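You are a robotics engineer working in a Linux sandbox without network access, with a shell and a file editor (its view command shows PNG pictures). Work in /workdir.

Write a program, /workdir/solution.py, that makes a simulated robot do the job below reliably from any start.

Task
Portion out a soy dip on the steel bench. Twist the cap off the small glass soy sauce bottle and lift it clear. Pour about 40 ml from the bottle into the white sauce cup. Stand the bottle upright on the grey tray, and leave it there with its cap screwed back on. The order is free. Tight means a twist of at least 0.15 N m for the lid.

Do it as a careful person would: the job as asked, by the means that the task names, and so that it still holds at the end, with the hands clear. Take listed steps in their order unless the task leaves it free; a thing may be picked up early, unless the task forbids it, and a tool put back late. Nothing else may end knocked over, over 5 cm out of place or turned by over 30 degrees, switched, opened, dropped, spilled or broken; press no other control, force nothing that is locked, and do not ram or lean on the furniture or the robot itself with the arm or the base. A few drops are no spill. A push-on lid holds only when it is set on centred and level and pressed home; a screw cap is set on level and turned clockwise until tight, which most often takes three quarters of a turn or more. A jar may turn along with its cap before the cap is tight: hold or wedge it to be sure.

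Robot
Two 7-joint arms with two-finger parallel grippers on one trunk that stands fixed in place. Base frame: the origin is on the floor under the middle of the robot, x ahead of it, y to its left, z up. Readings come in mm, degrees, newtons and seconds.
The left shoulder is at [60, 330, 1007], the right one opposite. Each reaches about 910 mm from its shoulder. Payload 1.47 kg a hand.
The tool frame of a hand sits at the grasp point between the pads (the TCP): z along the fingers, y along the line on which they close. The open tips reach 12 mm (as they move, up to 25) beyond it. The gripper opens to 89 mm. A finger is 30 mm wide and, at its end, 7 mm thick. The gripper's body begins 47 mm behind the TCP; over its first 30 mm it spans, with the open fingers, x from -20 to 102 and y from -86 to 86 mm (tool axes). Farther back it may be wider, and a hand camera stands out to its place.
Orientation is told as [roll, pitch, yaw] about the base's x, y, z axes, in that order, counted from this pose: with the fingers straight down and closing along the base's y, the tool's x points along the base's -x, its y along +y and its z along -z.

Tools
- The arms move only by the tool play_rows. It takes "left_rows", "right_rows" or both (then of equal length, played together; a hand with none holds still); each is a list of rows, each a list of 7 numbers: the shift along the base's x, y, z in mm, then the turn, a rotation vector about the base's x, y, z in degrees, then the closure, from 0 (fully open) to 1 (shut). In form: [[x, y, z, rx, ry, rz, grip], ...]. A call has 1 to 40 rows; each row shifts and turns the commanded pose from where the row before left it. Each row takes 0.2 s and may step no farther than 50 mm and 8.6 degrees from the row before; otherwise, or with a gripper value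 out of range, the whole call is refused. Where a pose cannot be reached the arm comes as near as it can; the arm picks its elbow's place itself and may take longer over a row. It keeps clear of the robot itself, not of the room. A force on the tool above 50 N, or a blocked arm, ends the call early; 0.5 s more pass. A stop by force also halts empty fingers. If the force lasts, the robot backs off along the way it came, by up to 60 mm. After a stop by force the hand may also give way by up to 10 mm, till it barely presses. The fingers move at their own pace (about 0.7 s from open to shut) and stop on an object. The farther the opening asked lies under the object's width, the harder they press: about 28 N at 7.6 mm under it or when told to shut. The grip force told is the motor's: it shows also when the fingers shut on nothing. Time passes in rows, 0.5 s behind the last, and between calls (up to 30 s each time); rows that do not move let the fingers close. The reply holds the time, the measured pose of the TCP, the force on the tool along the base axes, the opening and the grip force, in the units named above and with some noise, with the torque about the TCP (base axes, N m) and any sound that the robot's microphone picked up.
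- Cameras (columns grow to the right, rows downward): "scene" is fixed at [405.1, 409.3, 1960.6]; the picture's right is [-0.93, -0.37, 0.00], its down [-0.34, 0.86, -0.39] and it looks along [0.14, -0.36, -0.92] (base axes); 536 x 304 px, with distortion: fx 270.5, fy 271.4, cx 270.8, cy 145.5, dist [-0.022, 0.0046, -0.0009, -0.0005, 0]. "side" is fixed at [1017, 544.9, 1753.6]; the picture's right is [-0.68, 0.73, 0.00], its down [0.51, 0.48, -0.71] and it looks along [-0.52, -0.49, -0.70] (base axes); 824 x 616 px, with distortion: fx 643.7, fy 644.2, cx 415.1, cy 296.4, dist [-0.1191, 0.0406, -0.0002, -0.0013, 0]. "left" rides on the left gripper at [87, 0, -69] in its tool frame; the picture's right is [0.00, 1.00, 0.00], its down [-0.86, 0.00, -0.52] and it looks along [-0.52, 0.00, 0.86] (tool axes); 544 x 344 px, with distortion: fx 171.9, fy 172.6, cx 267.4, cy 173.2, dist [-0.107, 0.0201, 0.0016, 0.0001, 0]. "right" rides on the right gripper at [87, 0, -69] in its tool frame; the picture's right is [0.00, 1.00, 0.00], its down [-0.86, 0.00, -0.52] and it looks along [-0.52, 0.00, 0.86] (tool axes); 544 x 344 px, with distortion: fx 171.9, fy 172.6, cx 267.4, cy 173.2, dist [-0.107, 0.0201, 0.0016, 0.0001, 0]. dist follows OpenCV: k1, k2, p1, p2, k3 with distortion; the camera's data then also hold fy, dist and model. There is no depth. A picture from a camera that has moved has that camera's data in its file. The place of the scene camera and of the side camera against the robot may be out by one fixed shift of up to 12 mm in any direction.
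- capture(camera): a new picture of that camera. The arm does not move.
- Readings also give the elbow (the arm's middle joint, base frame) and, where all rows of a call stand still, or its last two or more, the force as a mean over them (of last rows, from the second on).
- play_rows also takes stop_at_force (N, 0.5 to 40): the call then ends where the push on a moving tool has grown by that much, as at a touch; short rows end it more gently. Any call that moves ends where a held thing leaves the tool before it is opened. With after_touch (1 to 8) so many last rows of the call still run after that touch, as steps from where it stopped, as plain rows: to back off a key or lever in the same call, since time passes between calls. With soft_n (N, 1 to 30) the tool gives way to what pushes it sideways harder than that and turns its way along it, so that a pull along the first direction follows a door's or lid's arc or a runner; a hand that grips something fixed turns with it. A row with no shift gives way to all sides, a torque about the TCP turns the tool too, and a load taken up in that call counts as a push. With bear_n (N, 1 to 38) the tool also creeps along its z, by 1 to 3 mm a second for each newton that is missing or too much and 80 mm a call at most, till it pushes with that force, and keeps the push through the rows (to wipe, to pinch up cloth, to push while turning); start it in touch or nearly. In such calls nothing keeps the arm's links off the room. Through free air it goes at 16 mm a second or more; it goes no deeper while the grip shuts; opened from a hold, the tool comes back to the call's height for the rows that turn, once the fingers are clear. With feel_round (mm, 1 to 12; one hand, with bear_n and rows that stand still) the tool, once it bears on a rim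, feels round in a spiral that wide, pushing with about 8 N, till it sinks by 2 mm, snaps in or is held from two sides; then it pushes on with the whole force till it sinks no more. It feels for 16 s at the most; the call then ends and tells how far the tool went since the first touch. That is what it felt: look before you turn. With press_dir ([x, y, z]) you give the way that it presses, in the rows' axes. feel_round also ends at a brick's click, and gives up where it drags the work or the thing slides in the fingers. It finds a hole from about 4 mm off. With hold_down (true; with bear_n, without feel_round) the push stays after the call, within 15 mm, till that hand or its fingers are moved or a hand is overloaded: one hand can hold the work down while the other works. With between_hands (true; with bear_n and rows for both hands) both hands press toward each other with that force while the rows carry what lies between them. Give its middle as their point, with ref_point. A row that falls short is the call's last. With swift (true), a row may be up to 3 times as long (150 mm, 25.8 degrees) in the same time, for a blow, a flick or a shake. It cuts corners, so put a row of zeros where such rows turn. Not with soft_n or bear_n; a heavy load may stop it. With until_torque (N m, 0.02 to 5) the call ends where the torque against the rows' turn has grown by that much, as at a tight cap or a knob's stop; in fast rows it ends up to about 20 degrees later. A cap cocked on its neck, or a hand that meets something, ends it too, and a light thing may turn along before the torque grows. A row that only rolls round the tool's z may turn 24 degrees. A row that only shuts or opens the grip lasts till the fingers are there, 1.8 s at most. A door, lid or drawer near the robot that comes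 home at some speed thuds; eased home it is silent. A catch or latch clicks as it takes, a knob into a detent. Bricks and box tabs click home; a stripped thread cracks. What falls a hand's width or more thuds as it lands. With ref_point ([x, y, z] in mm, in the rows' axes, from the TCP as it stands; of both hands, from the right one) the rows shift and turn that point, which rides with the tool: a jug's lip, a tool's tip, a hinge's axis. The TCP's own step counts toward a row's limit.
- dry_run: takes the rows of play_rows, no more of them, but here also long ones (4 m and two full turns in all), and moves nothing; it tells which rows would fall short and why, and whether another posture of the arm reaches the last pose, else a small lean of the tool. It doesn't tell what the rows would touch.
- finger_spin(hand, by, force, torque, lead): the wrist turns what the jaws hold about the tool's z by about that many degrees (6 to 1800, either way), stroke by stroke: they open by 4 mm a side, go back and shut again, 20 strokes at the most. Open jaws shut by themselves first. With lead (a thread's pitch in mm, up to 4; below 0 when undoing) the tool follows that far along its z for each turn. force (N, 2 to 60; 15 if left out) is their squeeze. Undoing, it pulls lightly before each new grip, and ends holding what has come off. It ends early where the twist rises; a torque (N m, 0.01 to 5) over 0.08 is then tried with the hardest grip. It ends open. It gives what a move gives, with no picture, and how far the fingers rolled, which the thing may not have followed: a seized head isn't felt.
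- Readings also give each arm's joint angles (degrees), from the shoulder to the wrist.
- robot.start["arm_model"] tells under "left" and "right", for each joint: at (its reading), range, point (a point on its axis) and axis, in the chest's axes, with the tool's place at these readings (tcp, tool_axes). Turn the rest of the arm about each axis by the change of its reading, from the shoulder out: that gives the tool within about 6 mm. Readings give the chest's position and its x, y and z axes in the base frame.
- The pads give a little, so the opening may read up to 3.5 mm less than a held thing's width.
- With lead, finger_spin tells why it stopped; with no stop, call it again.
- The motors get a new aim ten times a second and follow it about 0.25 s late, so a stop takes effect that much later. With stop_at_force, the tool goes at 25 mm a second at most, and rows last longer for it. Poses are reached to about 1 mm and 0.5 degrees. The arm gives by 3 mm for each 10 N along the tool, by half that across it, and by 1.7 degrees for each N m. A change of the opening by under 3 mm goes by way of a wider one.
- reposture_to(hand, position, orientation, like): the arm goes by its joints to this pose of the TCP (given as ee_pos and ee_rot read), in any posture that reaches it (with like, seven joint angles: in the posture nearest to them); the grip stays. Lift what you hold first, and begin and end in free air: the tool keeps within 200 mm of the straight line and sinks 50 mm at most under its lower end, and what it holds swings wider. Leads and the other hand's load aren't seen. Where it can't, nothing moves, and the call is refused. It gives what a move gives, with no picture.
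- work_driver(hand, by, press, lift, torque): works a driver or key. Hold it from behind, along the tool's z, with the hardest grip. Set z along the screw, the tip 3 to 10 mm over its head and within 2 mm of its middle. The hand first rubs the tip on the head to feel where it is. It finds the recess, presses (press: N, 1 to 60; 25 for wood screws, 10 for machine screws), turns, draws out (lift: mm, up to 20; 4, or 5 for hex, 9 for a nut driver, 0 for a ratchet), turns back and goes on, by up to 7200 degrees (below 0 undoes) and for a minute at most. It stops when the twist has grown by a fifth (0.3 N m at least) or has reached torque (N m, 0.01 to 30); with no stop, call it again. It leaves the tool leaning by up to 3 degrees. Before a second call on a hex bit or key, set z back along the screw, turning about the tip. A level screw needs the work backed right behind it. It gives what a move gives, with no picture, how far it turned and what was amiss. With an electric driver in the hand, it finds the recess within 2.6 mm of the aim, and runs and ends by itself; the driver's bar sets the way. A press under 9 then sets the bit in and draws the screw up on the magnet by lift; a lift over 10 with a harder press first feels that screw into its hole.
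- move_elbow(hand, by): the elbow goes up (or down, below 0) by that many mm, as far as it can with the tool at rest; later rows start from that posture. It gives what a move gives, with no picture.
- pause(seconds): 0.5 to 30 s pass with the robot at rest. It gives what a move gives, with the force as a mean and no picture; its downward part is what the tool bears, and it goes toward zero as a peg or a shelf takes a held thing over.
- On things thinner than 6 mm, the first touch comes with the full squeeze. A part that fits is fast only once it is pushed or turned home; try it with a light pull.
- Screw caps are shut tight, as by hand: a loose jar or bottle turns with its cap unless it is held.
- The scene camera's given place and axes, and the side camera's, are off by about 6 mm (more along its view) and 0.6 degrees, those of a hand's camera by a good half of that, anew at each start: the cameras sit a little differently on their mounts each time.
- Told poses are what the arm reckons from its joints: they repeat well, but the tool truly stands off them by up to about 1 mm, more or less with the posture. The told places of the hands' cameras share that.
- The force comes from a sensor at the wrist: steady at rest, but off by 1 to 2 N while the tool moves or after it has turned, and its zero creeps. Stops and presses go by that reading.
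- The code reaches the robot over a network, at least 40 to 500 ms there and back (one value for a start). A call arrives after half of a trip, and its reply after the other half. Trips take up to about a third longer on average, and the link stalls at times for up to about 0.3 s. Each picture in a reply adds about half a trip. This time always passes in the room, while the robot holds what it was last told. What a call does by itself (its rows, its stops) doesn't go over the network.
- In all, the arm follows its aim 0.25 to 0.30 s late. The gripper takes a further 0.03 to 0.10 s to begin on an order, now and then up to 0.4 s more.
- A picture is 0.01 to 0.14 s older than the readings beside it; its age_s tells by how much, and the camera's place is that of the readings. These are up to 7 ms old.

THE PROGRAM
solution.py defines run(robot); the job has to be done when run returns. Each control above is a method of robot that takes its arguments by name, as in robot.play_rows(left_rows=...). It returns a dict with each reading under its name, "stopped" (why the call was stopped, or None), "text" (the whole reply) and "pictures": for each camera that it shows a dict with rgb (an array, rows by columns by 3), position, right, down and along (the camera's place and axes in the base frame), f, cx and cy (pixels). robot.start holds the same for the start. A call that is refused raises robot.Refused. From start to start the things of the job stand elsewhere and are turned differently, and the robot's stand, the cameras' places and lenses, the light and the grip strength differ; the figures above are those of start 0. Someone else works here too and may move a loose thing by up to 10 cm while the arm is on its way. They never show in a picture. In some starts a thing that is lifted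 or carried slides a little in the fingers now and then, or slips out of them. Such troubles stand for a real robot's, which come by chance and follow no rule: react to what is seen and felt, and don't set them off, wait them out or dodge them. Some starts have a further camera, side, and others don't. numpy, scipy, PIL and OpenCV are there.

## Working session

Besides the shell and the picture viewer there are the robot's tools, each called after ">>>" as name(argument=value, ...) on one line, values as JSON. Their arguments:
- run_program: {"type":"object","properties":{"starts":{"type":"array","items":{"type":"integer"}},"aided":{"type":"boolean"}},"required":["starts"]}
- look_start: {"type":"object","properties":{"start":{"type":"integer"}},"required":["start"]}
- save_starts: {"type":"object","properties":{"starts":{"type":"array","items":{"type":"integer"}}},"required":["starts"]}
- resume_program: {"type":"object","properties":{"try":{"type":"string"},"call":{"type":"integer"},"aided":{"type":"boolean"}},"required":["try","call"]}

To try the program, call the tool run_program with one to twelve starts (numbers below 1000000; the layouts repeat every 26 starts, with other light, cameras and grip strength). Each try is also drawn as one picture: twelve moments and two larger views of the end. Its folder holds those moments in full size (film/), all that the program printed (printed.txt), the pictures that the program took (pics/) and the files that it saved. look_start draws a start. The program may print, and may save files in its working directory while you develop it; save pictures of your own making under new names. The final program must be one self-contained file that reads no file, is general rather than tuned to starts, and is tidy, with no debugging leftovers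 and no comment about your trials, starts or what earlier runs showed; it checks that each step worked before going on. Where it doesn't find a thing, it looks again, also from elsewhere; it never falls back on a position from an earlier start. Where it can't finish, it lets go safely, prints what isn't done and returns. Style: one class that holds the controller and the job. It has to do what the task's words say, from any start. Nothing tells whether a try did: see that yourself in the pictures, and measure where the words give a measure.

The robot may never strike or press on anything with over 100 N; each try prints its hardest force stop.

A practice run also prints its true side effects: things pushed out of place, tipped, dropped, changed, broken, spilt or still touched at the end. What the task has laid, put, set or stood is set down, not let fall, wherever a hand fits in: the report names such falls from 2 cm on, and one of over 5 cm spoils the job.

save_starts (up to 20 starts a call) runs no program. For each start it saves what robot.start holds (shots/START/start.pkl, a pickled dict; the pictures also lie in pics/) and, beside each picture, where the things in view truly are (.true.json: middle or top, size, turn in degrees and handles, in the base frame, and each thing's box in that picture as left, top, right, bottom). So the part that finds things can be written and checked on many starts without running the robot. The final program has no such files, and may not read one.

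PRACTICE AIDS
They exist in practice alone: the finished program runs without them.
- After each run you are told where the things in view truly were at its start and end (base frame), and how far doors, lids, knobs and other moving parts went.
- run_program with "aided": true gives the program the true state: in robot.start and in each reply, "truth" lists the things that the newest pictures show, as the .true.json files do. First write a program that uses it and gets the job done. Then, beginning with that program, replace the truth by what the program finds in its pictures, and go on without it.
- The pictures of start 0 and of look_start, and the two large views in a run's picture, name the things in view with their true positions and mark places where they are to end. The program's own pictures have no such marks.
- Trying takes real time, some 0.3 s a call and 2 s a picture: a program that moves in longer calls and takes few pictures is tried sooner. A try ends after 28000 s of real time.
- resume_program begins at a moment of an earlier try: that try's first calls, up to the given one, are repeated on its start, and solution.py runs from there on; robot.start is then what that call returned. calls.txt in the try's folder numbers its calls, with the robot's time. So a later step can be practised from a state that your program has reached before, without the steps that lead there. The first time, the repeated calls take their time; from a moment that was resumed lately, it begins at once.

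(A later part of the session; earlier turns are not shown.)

View /workdir/v/sc0.png

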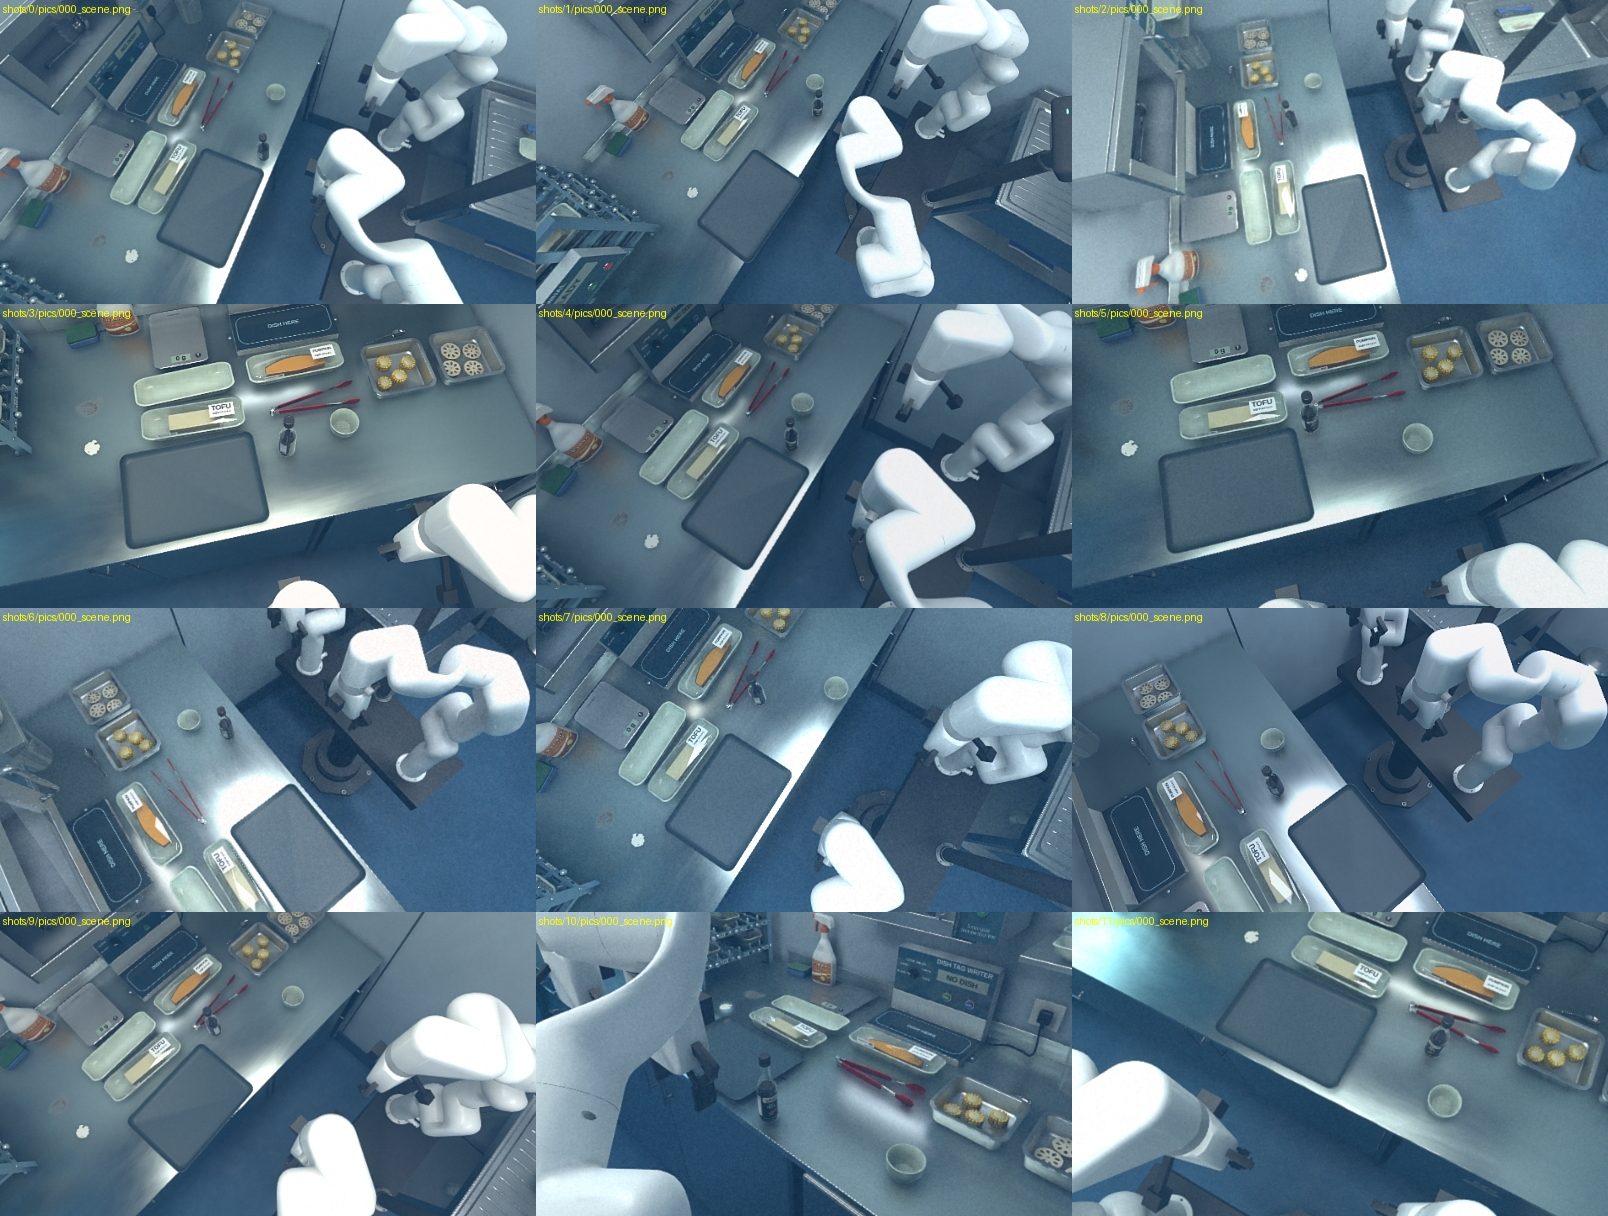

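View /workdir/v/sc1.png

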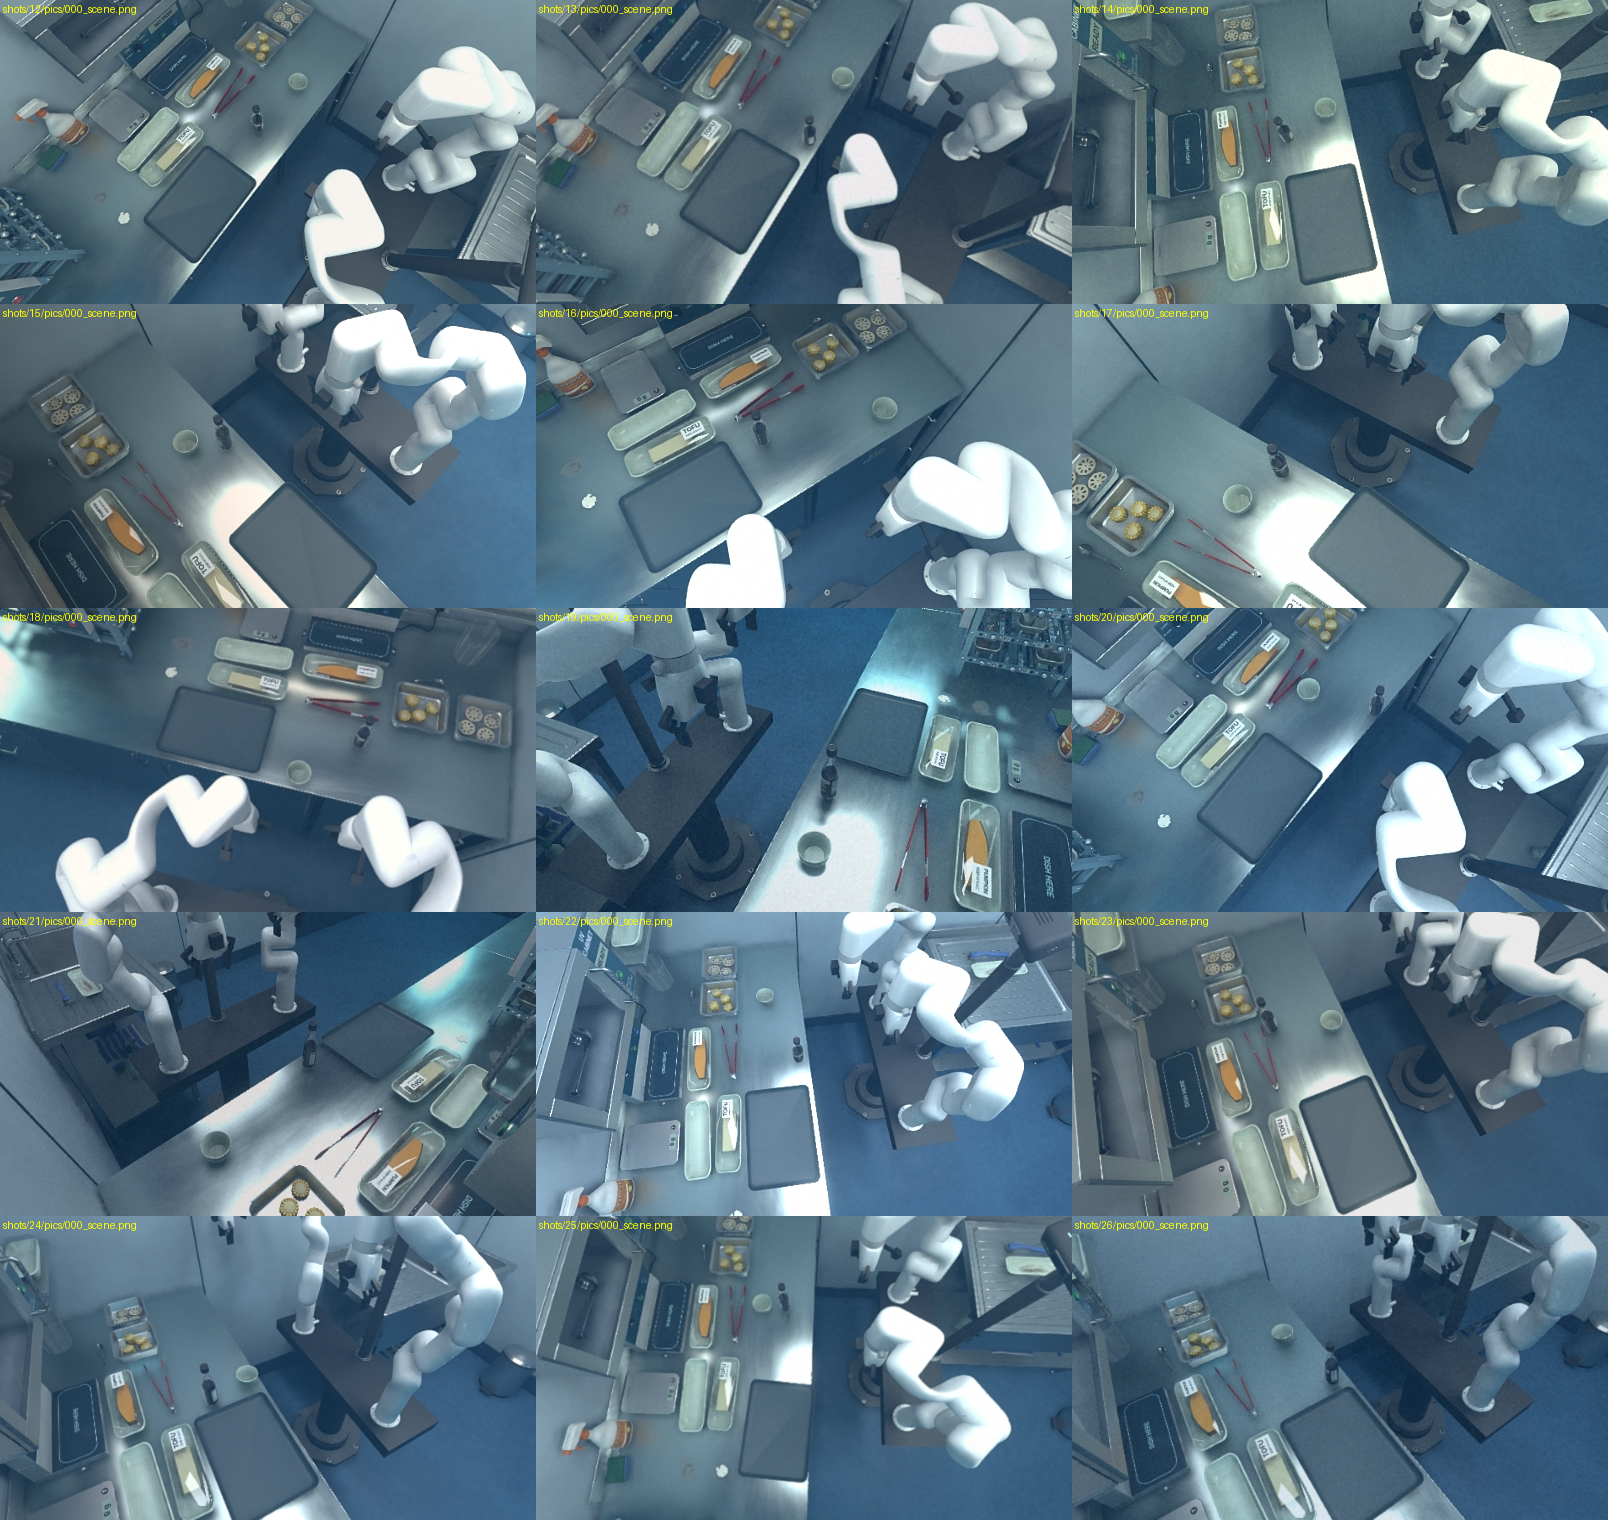

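View /workdir/v/sd0.png

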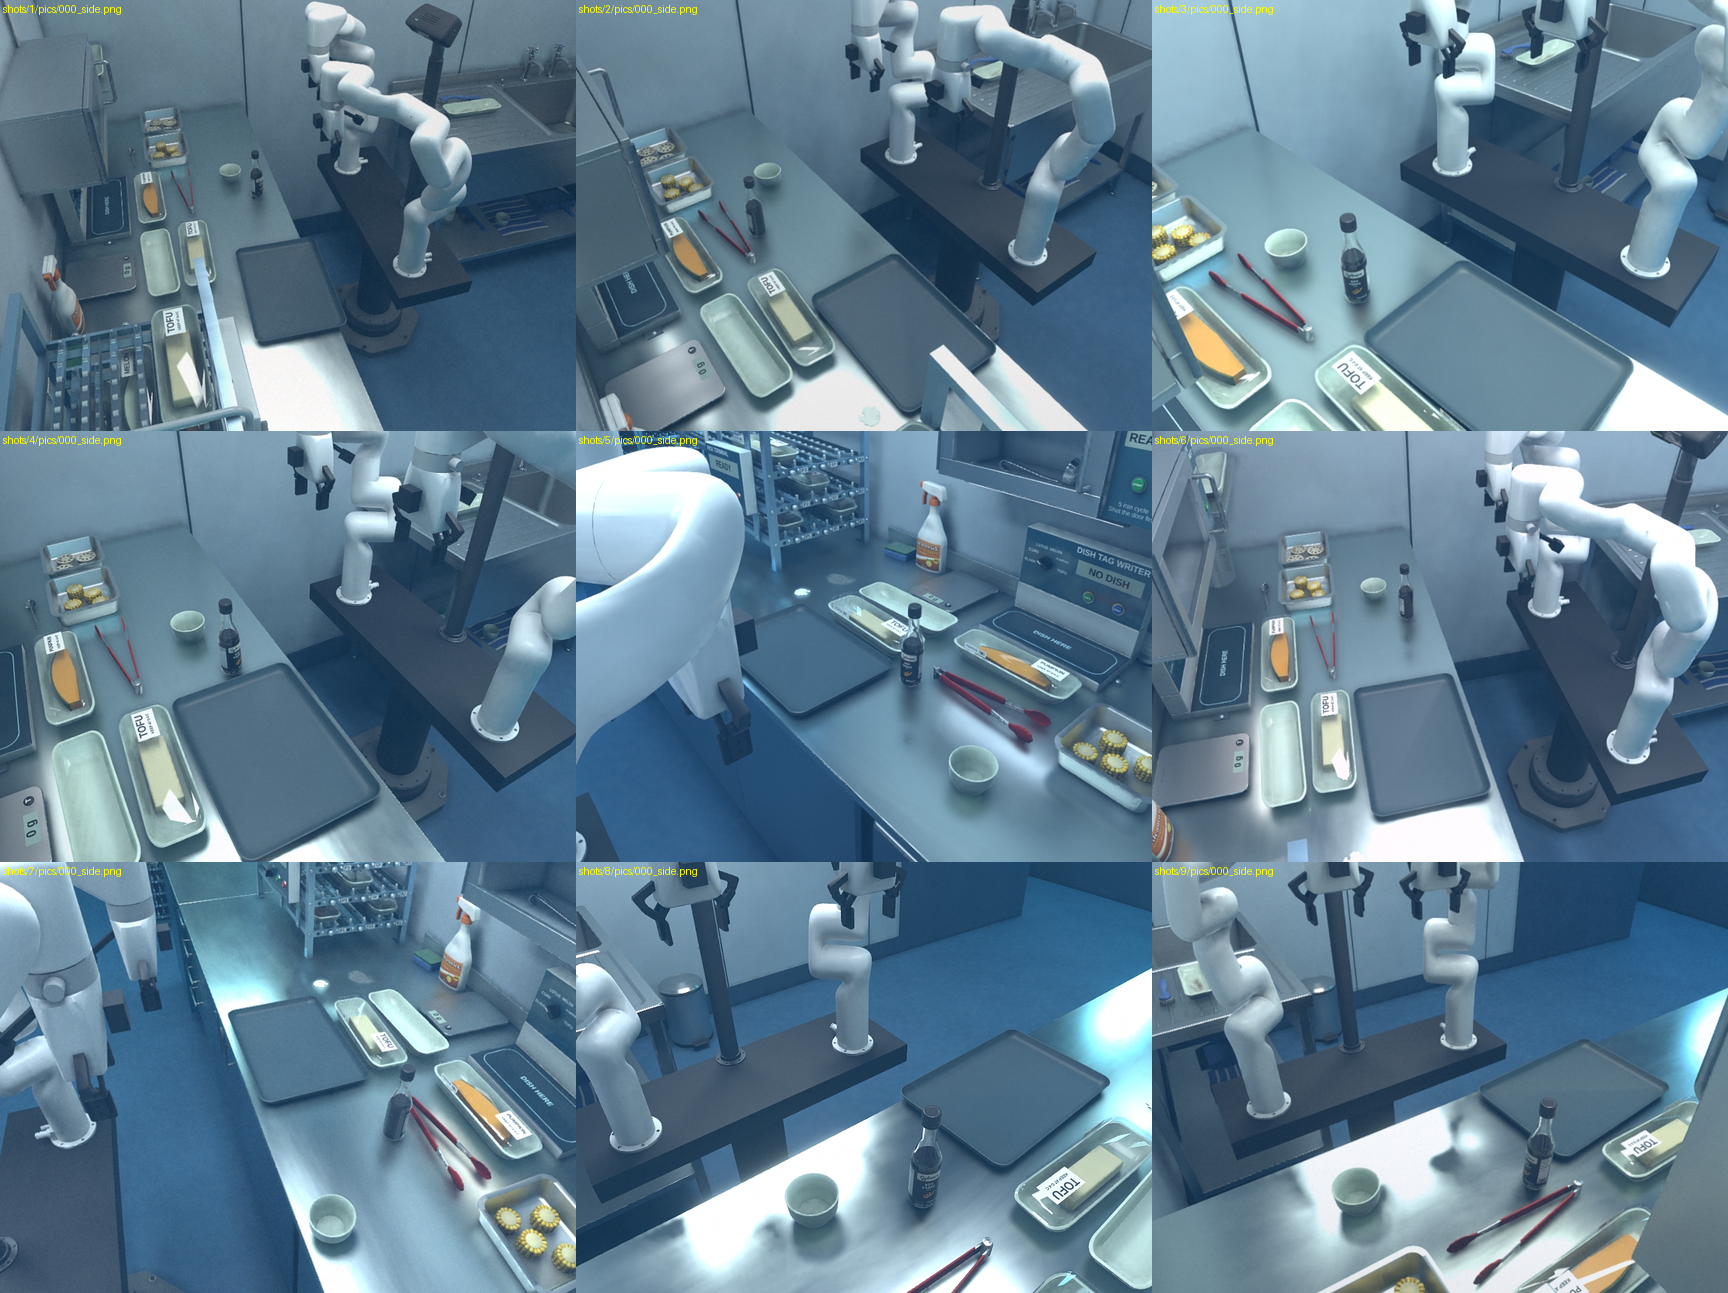

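```bash
cd /workdir; cat > dev/common.py <<'E'
import pickle,json,glob,numpy as np,cv2,os
from PIL import Image
def load(i):
    s=pickle.load(open(f'/workdir/shots/{i}/start.pkl','rb'))
    th={}
    for f in glob.glob(f'/workdir/shots/{i}/pics/*.true.json'):
        for t in json.load(open(f))['things']: th[t['name']]=t
    return s,th
def loadpic(f):
    p=json.load(open(f[:-4]+'.json'))
    for k in ('position','right','down','along','dist'): p[k]=np.array(p[k],float)
    p['rgb']=np.array(Image.open(f).convert('RGB'))
    return p
def project(p,P):
    P=np.asarray(P,float)-p['position']
    z=P@p['along'];x=P@p['right']/z;y=P@p['down']/z
    k1,k2,p1,p2,k3=p['dist'];r2=x*x+y*y
    g=1+k1*r2+k2*r2*r2+k3*r2**3
    xd=x*g+2*p1*x*y+p2*(r2+2*x*x);yd=y*g+p1*(r2+2*y*y)+2*p2*x*y
    return np.stack([p['f']*xd+p['cx'],p['fy']*yd+p['cy']],-1)
def plane_view(p,o,u,v,ur,vr,step):
    U,V=np.meshgrid(np.arange(ur[0],ur[1],step),np.arange(vr[1],vr[0],-step))
    P=np.asarray(o,float)+U[...,None]*np.asarray(u,float)+V[...,None]*np.asarray(v,float)
    m=project(p,P).astype(np.float32)
    return cv2.remap(p['rgb'],m[...,0],m[...,1],cv2.INTER_CUBIC)
E
cat > /tmp/a.py <<'E'
import sys;sys.path.insert(0,'dev')
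from common import *
from mont import mont
ims=[]
for i in [3,4,5,7,8,9,10,11,14,16,19,21,29,34,35,36]:
    s,th=load(i);p=s['pictures']['side']
    c=np.array(th['soy sauce bottle']['centre']);c[2]=940
    d=c-p['position'];u=np.cross(d,[0,0,1]);u/=np.linalg.norm(u)
    im=plane_view(p,c,u,[0,0,1],(-35,35),(-25,205),1/3)
    for z in range(0,200,20): cv2.line(im,(0,(205-z)*3),(10,(205-z)*3),(255,255,0))
    ims.append(im)
mont(ims,'v/a.png',8)
for i in range(40):
    s,th=load(i);print(i,s['pictures']['scene']['position'],s['pictures']['side']['position'])
E
python3 /tmp/a.py
```

```text
0 [ 405.1  409.3 1960.6] [1017.   544.9 1753.6]
1 [ 314.2  470.4 2034.6] [ 861.8 1523.1 2186.6]
2 [ 676.1  508.5 2027.4] [1166.4  995.7 1954.4]
3 [ 300.9  164.1 2021.3] [1137.4  595.1 1675.1]
4 [ 377.2  396.7 1921.2] [ 883.2  719.8 1654. ]
5 [ 344.3  155.4 2001.6] [ 183.5 -474.5 1595.3]
6 [ 788.2  323.8 2012.8] [ 788.1 1028.9 1962.7]
7 [ 432.4  137.3 2004.8] [ 381.8 -593.4 1669. ]
8 [ 747.8  381.7 1955.9] [1064.7 -385.8 1570.9]
9 [ 377.9  162.8 2034.9] [1176.3 -445.  1590.3]
10 [  88.9 -553.9 1651.5] [ 628.1 -489.6 1883. ]
11 [ 298.5 -102.4 1932.4] [ 305.5  711.7 1679.5]
12 [ 356.4  259.2 2059.3] [ 983.3  858.3 2054.5]
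13 [ 301.   492.2 2294.4] [ 507.3 -489.1 1812. ]
14 [ 631.6  335.9 1978.5] [ 472.  -376.2 1797.2]
15 [ 781.8  326.6 1991. ] [ 929.4  796.7 1594.3]
16 [ 260.7   96.3 2048.7] [1104.4  563.9 1642. ]
17 [ 817.3  268.5 2004.7] [ 926.1 1155.6 1824.8]
18 [ 124.6  -66.5 2284.4] [ 606.9  789.7 1695.2]
19 [ 748.3 -547.1 1688.3] [ 830.   631.8 1803.5]
20 [ 365.4  206.4 2018.6] [ 906.8  828.3 1575.1]
21 [1063.8 -604.4 1734.7] [ 876.8  685.2 1735.2]
22 [ 582.1  483.4 2021.8] [ 922.2 1147.  1825. ]
23 [ 771.2  422.  1977.5] [1075.3 1056.9 1811.3]
24 [ 821.   682.3 1793.8] [-405.3  898.6 1373.8]
25 [ 534.8  402.5 2047.9] [1128.9  758.2 1632.6]
26 [ 868.1  612.7 1795.6] [ 220.5  588.2 1806.9]
27 [ 398.2  534.2 2036.4] [ 728.3 1329.6 1801. ]
28 [ 719.5  372.6 2063.7] [1149.2  961.3 2001. ]
29 [ 278.8  161.3 2012.5] [1149.6  844.5 2006.6]
30 [ 499.3  433.4 1937.5] [ 879.5  942.9 1961.7]
31 [ 426.3  325.7 2007.7] [ 246.  -272.7 1837.9]
32 [ 742.3  318.  2030.1] [1064.7  878.3 2004.2]
33 [ 590.8  321.2 1977.3] [ 765.5  915.9 1992.8]
34 [ 483.7  381.9 1969.3] [ 886.7  837.9 2082.3]
35 [ 276.2  306.2 2329.4] [1003.2  603.7 1716. ]
36 [ 169.4 -464.5 1801.6] [1177.6 -389.7 1643.6]
37 [ 284.   152.4 1936.6] [ 767.6  576.4 1814.9]
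38 [ 464.8  388.2 2030.6] [1159.5  936.9 1851.3]
39 [ 550.7 -549.2 1754.4] [1189.  -545.5 1992.6]
```

View /workdir/v/a.png

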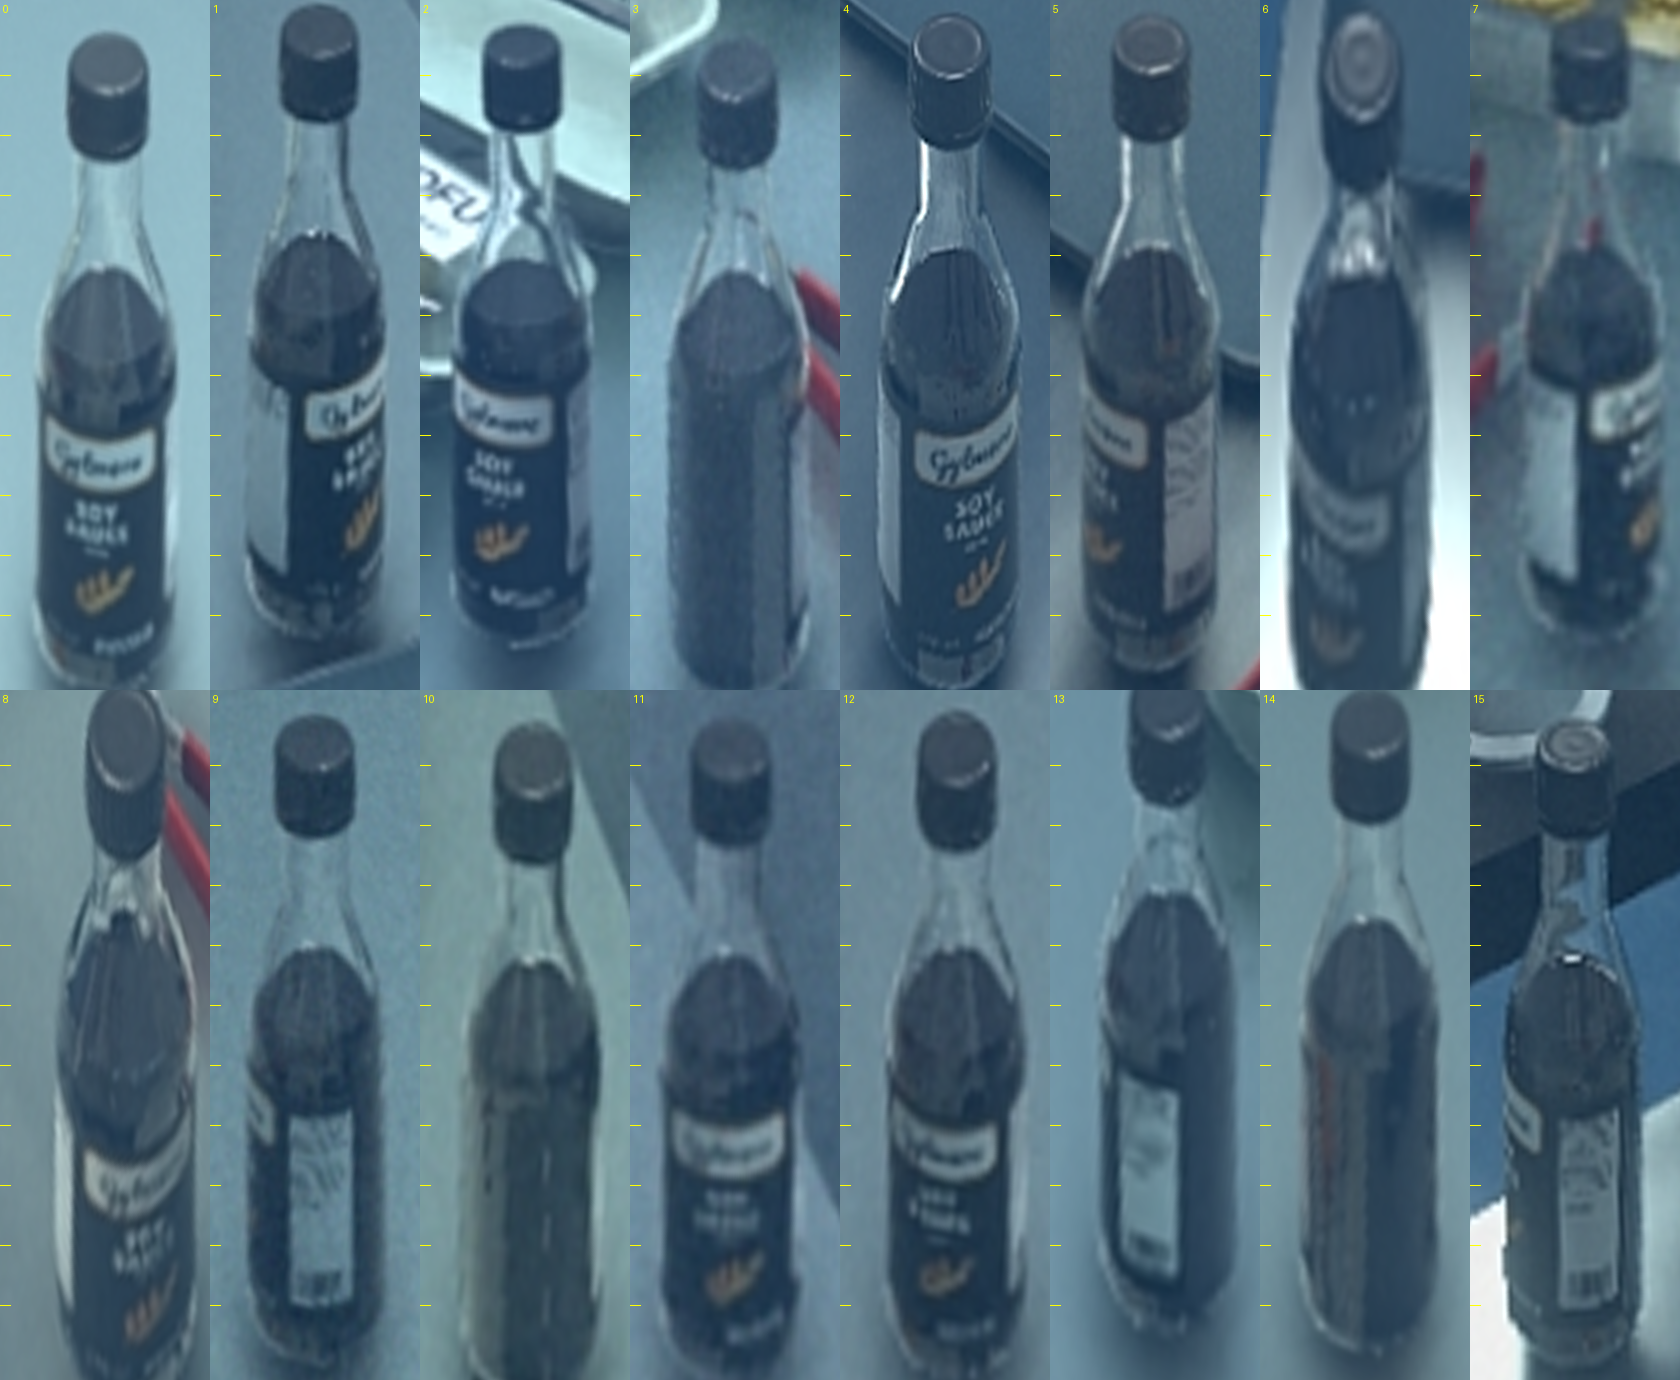

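```bash
cd /workdir; cat > /tmp/a.py <<'E'
import sys;sys.path.insert(0,'dev')
from common import *
from mont import mont
ims=[]
for i in range(26):
    s,th=load(i if i!=10 else 36);p=s['pictures']['scene']
    im=plane_view(p,[0,0,940],[0,-1,0],[1,0,0],(-750,850),(380,1100),4)
    for x in range(400,1100,100): cv2.line(im,(0,(1100-x)//4),(5,(1100-x)//4),(255,255,0))
    cv2.line(im,(0,150),(400,150),(255,255,0));cv2.line(im,(750//4,170),(750//4,180),(255,255,0))
    for n in ('soy sauce bottle',):
        c=th[n]['centre'];cv2.circle(im,(int((750-c[1])/4),int((1100-c[0])/4)),6,(255,0,255))
    ims.append(im)
mont(ims,'v/a.png',4)
E
python3 /tmp/a.py
```

```text
(no output)
```

View /workdir/v/a.png

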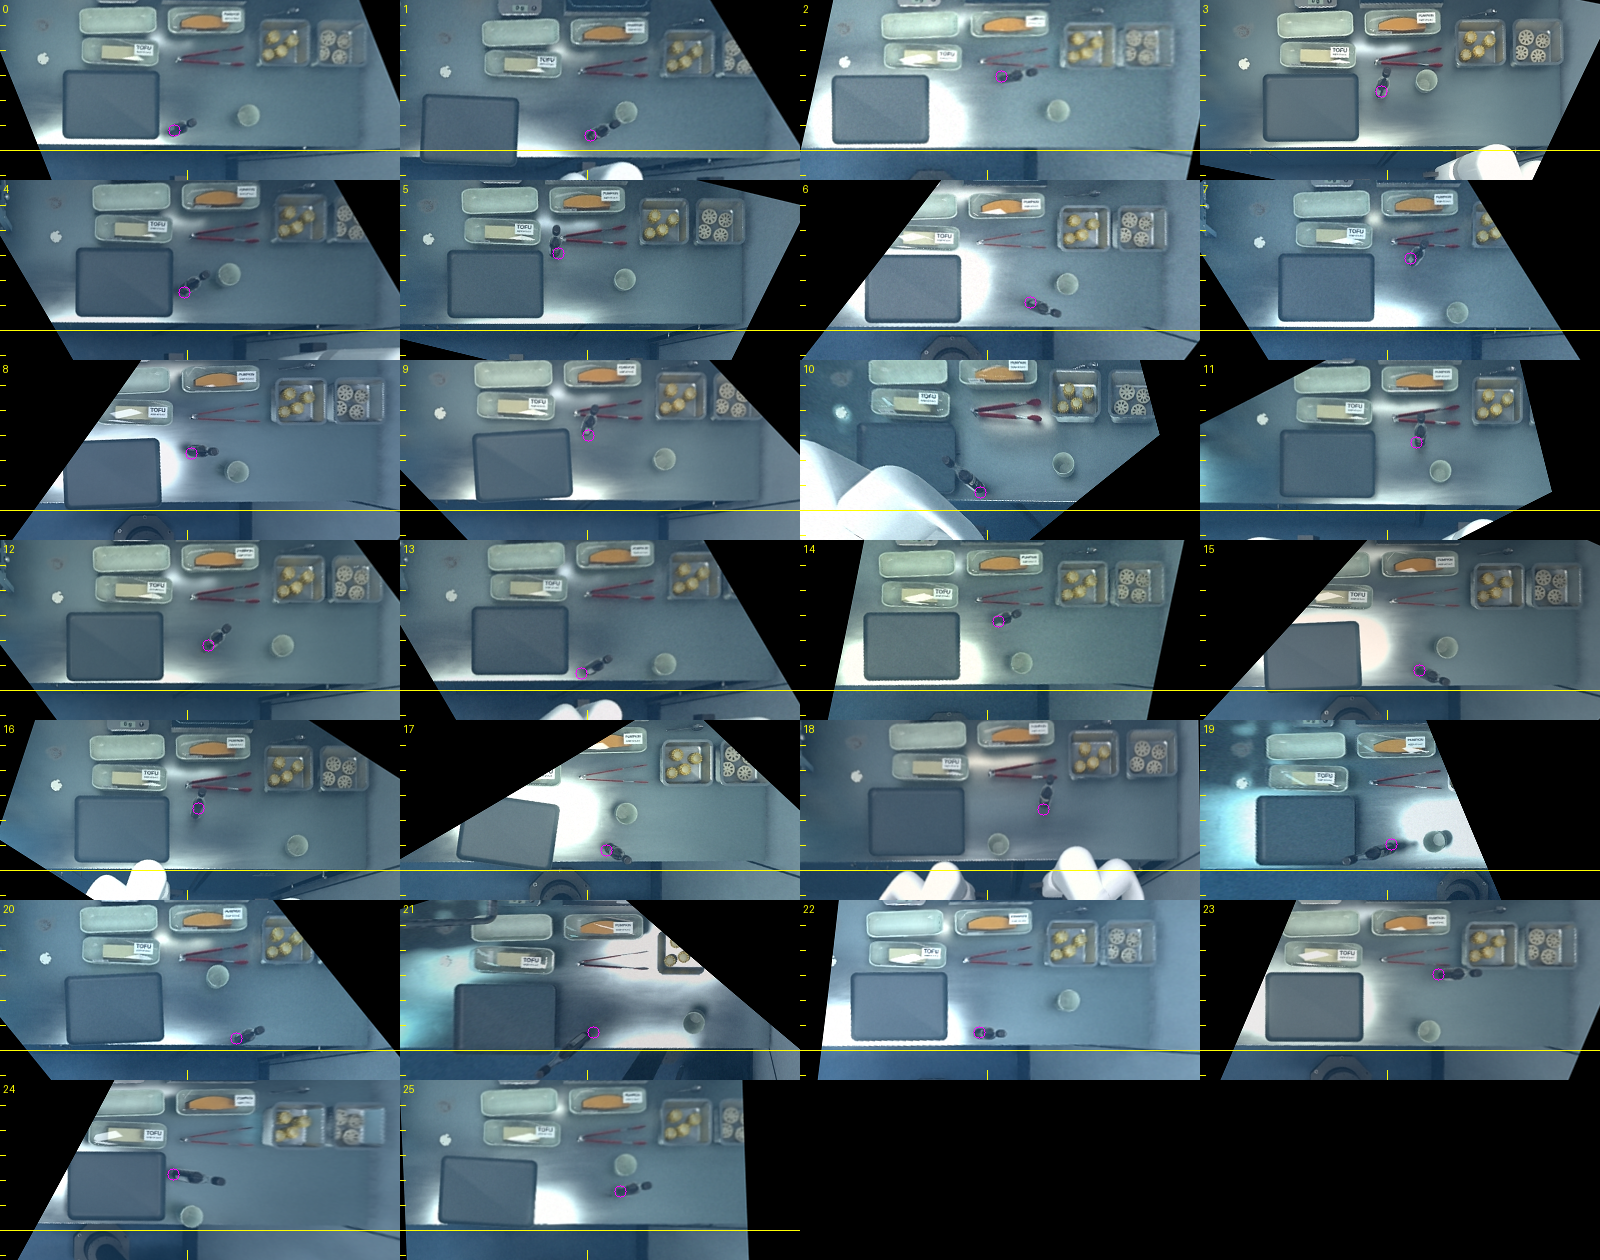

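```bash
cd /workdir; cat > dev/kin.py <<'E'
import numpy as np
from scipy.spatial.transform import Rotation as Rot
def rot(axis,deg):
    a=np.asarray(axis,float);a=a/np.linalg.norm(a);t=np.radians(deg)
    K=np.array([[0,-a[2],a[1]],[a[2],0,-a[0]],[-a[1],a[0],0]])
    return np.eye(3)+np.sin(t)*K+(1-np.cos(t))*K@K
DOWN=np.diag([-1.,1,-1])
def rpy2R(r): return Rot.from_euler('xyz',r,degrees=True).as_matrix()@DOWN
def R2rpy(R): return Rot.from_matrix(R@DOWN).as_euler('xyz',degrees=True)
def side(yaw,pitch,roll=0):
    R0=np.array([[0,0,1.],[0,-1,0],[1,0,0]])
    return rot([0,0,1],yaw)@rot([0,1,0],pitch)@R0@rot([0,0,1],roll)
class Arm:
    def __init__(s,m,chest):
        s.at=np.array(m['at']);s.range=np.array(m['range']);s.pt=np.array(m['point'])+chest;s.ax=np.array(m['axis'])
        s.tcp=np.array(m['tcp'])+chest;s.R=np.array(m['tool_axes']).T
    def fk(s,q):
        R=np.eye(3);t=np.zeros(3);P=[];A=[]
        for i in range(7):
            P.append(R@s.pt[i]+t);A.append(R@s.ax[i])
            Ri=rot(s.ax[i],q[i]-s.at[i])
            t=t+R@(s.pt[i]-Ri@s.pt[i]);R=R@Ri
        return R@s.tcp+t,R@s.R,np.array(P),np.array(A)
    def ik(s,p,R,q,j7=None,n=100):
        q=np.array(q,float)
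        if j7 is not None:q[6]=j7
        for it in range(n):
            pp,RR,P,A=s.fk(q)
            e=np.r_[(p-pp)/300,Rot.from_matrix(R@RR.T).as_rotvec()]
            if np.linalg.norm(e)<1e-3:break
            J=np.r_[np.cross(A,pp-P).T/300,A.T]
            if j7 is not None:J[:,6]=0
            dq=np.degrees(J.T@np.linalg.solve(J@J.T+1e-3*np.eye(6),e))
            q=np.clip(q+dq*min(1,15/abs(dq).max()),s.range[:,0],s.range[:,1])
        return q,np.linalg.norm(e)*300
E
cat > /tmp/a.py <<'E'
import sys;sys.path.insert(0,'dev')
from common import *
from kin import *
np.set_printoptions(precision=0,suppress=True,linewidth=200)
s,th=load(0)
A=Arm(s['arm_model']['right'],np.array(s['chest position']))
for p in [(546,-194),(577,53),(770,-114),(807,118),(610,300)]:
  rad=np.degrees(np.arctan2(p[1]+330,p[0]-60))
  for dy in (-15,0,15,30):
    for j7 in (-150,-120,-90,90,120,150):
        best=None
        for j5 in (-120,120):
            q,e=A.ik(np.r_[p,1020.],side(rad+dy,10),[rad,30,0,90,j5,40,j7],j7)
            if e<1:
                P=A.fk(q)[2]
                if best is None or P[3][2]>best[1][3][2]:best=(q,P)
        if best and best[1][3][2]>1080: print(p,dy,j7,best[0],'elb',best[1][3],'wr',best[1][4])
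E
python3 /tmp/a.py
```

```text
(546, -194) -15 -150 [ 130.   43. -109.  143. -167.   20. -150.] elb [ -21. -155. 1234.] wr [ 314. -159. 1128.]
(546, -194) -15 -90 [122.  73. -97. 143. 161.  22. -90.] elb [ -43.  -66. 1097.] wr [ 302. -121. 1063.]
(546, -194) -15 120 [ -90.   44.  114.  153. -144.   60.  120.] elb [ 109. -519. 1232.] wr [ 310. -262. 1100.]
(546, -194) -15 150 [-144.   17.  166.  149. -144.   39.  150.] elb [  38. -362. 1302.] wr [ 315. -235. 1127.]
(546, -194) 0 -150 [ 144.   28. -127.  148.  170.   33. -150.] elb [  -3. -233. 1281.] wr [ 313. -220. 1128.]
(546, -194) 0 -120 [ 127.   49. -109.  150.  161.   39. -120.] elb [ -27. -131. 1211.] wr [ 301. -194. 1100.]
(546, -194) 0 -90 [ 120.   77. -101.  153.  157.   49.  -90.] elb [ -35.  -58. 1081.] wr [ 291. -186. 1063.]
(546, -194) 0 90 [ -88.   77.  101.  153. -157.   49.   90.] elb [ 120. -612. 1081.] wr [ 332. -333. 1063.]
(546, -194) 0 120 [ -96.   49.  109.  150. -161.   39.  120.] elb [  89. -545. 1211.] wr [ 336. -321. 1100.]
(546, -194) 0 150 [-113.   28.  127.  148. -169.   33.  150.] elb [  57. -446. 1281.] wr [ 333. -293. 1128.]
(546, -194) 15 -120 [ 121.   44. -114.  153.  144.   60. -120.] elb [   4. -143. 1232.] wr [ 309. -258. 1100.]
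(546, -194) 15 90 [ -91.   73.   97.  143. -161.   22.   90.] elb [ 109. -609. 1097.] wr [ 376. -383. 1063.]
(546, -194) 15 150 [-98.  43. 109. 143. 168.  20. 150.] elb [  82. -522. 1234.] wr [ 366. -345. 1128.]
(546, -194) 30 -150 [  64.  -23.  -58.  144.  115.   34. -150.] elb [  60. -431. 1287.] wr [ 357. -333. 1128.]
(546, -194) 30 -120 [ 103.   44. -110.  151.  130.   85. -120.] elb [  64. -132. 1230.] wr [ 334. -317. 1100.]
(546, -194) 30 90 [ -86.   72.   93.  131. -165.   -2.   90.] elb [ 132. -603. 1102.] wr [ 430. -421. 1063.]
(546, -194) 30 120 [-86.  68.  97. 130. 172.  -2. 120.] elb [ 130. -594. 1125.] wr [ 428. -409. 1100.]
(546, -194) 30 150 [-88.  63. 102. 133. 148.  -0. 150.] elb [ 122. -583. 1150.] wr [ 411. -386. 1128.]
(577, 53) -15 -150 [ 112.   42.  -80.  114. -167.   17. -150.] elb [  33. -123. 1219.] wr [ 348.    3. 1128.]
(577, 53) -15 -90 [116.  72. -88. 115. 161.  18. -90.] elb [ -14.  -57. 1098.] wr [ 323.   34. 1063.]
(577, 53) -15 120 [ -34.   40.   83.  125. -147.   55.  120.] elb [ 249. -395. 1227.] wr [ 381.  -95. 1100.]
(577, 53) -15 150 [  19.   10.   22.  121. -145.   36.  150.] elb [ 146. -279. 1287.] wr [ 375.  -67. 1128.]
(577, 53) 0 -150 [ 104.   23.  -70.  120.  170.   30. -150.] elb [  77. -190. 1269.] wr [ 368.  -54. 1128.]
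(577, 53) 0 -120 [ 114.   46.  -84.  122.  162.   36. -120.] elb [  21. -111. 1205.] wr [ 348.  -35. 1100.]
(577, 53) 0 -90 [115.  75. -92. 125. 159.  45. -90.] elb [ -13.  -53. 1087.] wr [ 336.  -31. 1063.]
(577, 53) 0 90 [ -42.   75.   92.  125. -159.   45.   90.] elb [ 304. -481. 1087.] wr [ 427. -153. 1063.]
(577, 53) 0 120 [ -41.   46.   84.  122. -162.   36.  120.] elb [ 258. -431. 1205.] wr [ 426. -141. 1100.]
(577, 53) 0 150 [ -31.   23.   70.  120. -170.   30.  150.] elb [ 199. -355. 1269.] wr [ 413. -115. 1128.]
(577, 53) 15 -150 [  54.   10.  -22.  121.  145.   36. -150.] elb [ 133. -263. 1287.] wr [ 403. -105. 1128.]
(577, 53) 15 -120 [ 107.   40.  -83.  125.  147.   55. -120.] elb [  53. -130. 1227.] wr [ 378.  -91. 1100.]
(577, 53) 15 90 [ -43.   72.   88.  115. -161.   18.   90.] elb [ 300. -481. 1098.] wr [ 485. -185. 1063.]
(577, 53) 15 150 [-39.  42.  80. 114. 167.  17. 150.] elb [ 250. -416. 1219.] wr [ 463. -152. 1128.]
(577, 53) 30 -150 [ -32.   27.   68.  116.  114.   27. -150.] elb [ 215. -370. 1258.] wr [ 450. -144. 1128.]
(577, 53) 30 -120 [  94.   38.  -79.  123.  134.   73. -120.] elb [  97. -139. 1232.] wr [ 422. -138. 1100.]
(577, 53) 30 90 [ -37.   71.   83.  100. -163.   -7.   90.] elb [ 313. -457. 1098.] wr [ 550. -200. 1063.]
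(577, 53) 30 120 [-37.  69.  87.  99. 170.  -7. 120.] elb [ 310. -453. 1111.] wr [ 543. -190. 1100.]
(577, 53) 30 150 [-38.  66.  90. 102. 143.  -6. 150.] elb [ 304. -452. 1127.] wr [ 520. -175. 1128.]
(770, -114) -15 -150 [  68.   50.  -65.   87. -165.    8. -150.] elb [ 192. -125. 1178.] wr [ 537.  -84. 1128.]
(770, -114) -15 -90 [ 76.  71. -79.  88. 158.  10. -90.] elb [ 176.  -70. 1095.] wr [ 524.  -46. 1063.]
(770, -114) -15 120 [ -28.   41.   60.  101. -145.   45.  120.] elb [ 270. -390. 1209.] wr [ 536. -188. 1100.]
(770, -114) -15 150 [  24.   27.   -6.   96. -141.   26.  150.] elb [ 225. -261. 1245.] wr [ 540. -160. 1128.]
(770, -114) 0 -150 [  51.   33.  -40.   95.  169.   22. -150.] elb [ 207. -201. 1232.] wr [ 537. -145. 1128.]
(770, -114) 0 -120 [  71.   49.  -66.   97.  161.   28. -120.] elb [ 184. -125. 1184.] wr [ 525. -120. 1100.]
(770, -114) 0 -90 [ 78.  73. -85. 100. 158.  36. -90.] elb [ 168.  -65. 1089.] wr [ 515. -112. 1063.]
(770, -114) 0 90 [ -44.   73.   85.  100. -158.   36.   90.] elb [ 297. -490. 1089.] wr [ 559. -257. 1063.]
(770, -114) 0 120 [ -37.   49.   66.   97. -161.   28.  120.] elb [ 277. -432. 1184.] wr [ 563. -246. 1100.]
(770, -114) 0 150 [ -17.   33.   40.   95. -169.   22.  150.] elb [ 254. -355. 1232.] wr [ 559. -218. 1128.]
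(770, -114) 15 -150 [   9.   27.    6.   96.  141.   26. -150.] elb [ 235. -295. 1245.] wr [ 553. -204. 1128.]
(770, -114) 15 -120 [  62.   41.  -60.  101.  145.   45. -120.] elb [ 201. -164. 1209.] wr [ 534. -183. 1100.]
(770, -114) 15 90 [ -43.   71.   79.   88. -158.   10.   90.] elb [ 301. -481. 1095.] wr [ 604. -307. 1063.]
(770, -114) 15 150 [-35.  50.  65.  87. 165.   8. 150.] elb [ 284. -426. 1178.] wr [ 593. -269. 1128.]
(770, -114) 30 -120 [  46.   37.  -48.   98.  129.   59. -120.] elb [ 231. -210. 1218.] wr [ 560. -242. 1100.]
(770, -114) 30 90 [ -33.   71.   70.   67. -158.  -19.   90.] elb [ 324. -443. 1086.] wr [ 659. -343. 1063.]
(807, 118) -15 120 [  35.   58.  -10.   49. -108.   12.  120.] elb [ 291. -180. 1120.] wr [ 598.  -10. 1100.]
(807, 118) 0 -120 [  42.   65.  -18.   36.  137.   -1. -120.] elb [ 284. -149. 1084.] wr [ 570.   53. 1100.]
(807, 118) 0 120 [  20.   65.   18.   36. -137.   -1.  120.] elb [ 325. -218. 1084.] wr [ 638.  -60. 1100.]
(807, 118) 15 -120 [  27.   58.   11.   49.  108.   12. -120.] elb [ 301. -197. 1120.] wr [ 595.   -6. 1100.]
(610, 300) -15 -150 [  76.   70.  -65.   40. -151.  -12. -150.] elb [ 176.  -67. 1086.] wr [ 396.  202. 1128.]
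(610, 300) -15 120 [  34.   49.   26.   69. -133.   28.  120.] elb [ 255. -171. 1166.] wr [ 450.  114. 1100.]
(610, 300) -15 150 [  69.   53.  -36.   60. -120.    6.  150.] elb [ 183. -100. 1150.] wr [ 439.  139. 1128.]
(610, 300) 0 -150 [  62.   50.  -20.   59.  165.    8. -150.] elb [ 196. -110. 1155.] wr [ 429.  150. 1128.]
(610, 300) 0 -120 [  77.   56.  -44.   63.  154.   13. -120.] elb [ 156.  -80. 1137.] wr [ 405.  165. 1100.]
(610, 300) 0 -90 [ 89.  71. -71.  67. 151.  22. -90.] elb [ 117.  -49. 1086.] wr [ 393.  167. 1063.]
(610, 300) 0 90 [   9.   71.   71.   67. -151.   22.   90.] elb [ 331. -236. 1086.] wr [ 507.   67. 1063.]
(610, 300) 0 120 [  21.   56.   44.   63. -154.   13.  120.] elb [ 294. -201. 1137.] wr [ 504.   79. 1100.]
(610, 300) 0 150 [  36.   50.   20.   59. -165.    8.  150.] elb [ 259. -166. 1155.] wr [ 486.  101. 1128.]
(610, 300) 15 -150 [  29.   53.   36.   60.  120.    6. -150.] elb [ 272. -177. 1150.] wr [ 474.  109. 1128.]
(610, 300) 15 -120 [  64.   49.  -26.   69.  133.   28. -120.] elb [ 191. -115. 1166.] wr [ 447.  117. 1100.]
(610, 300) 15 150 [ 22.  70.  65.  40. 151. -12. 150.] elb [ 305. -180. 1086.] wr [ 542.   75. 1128.]
```

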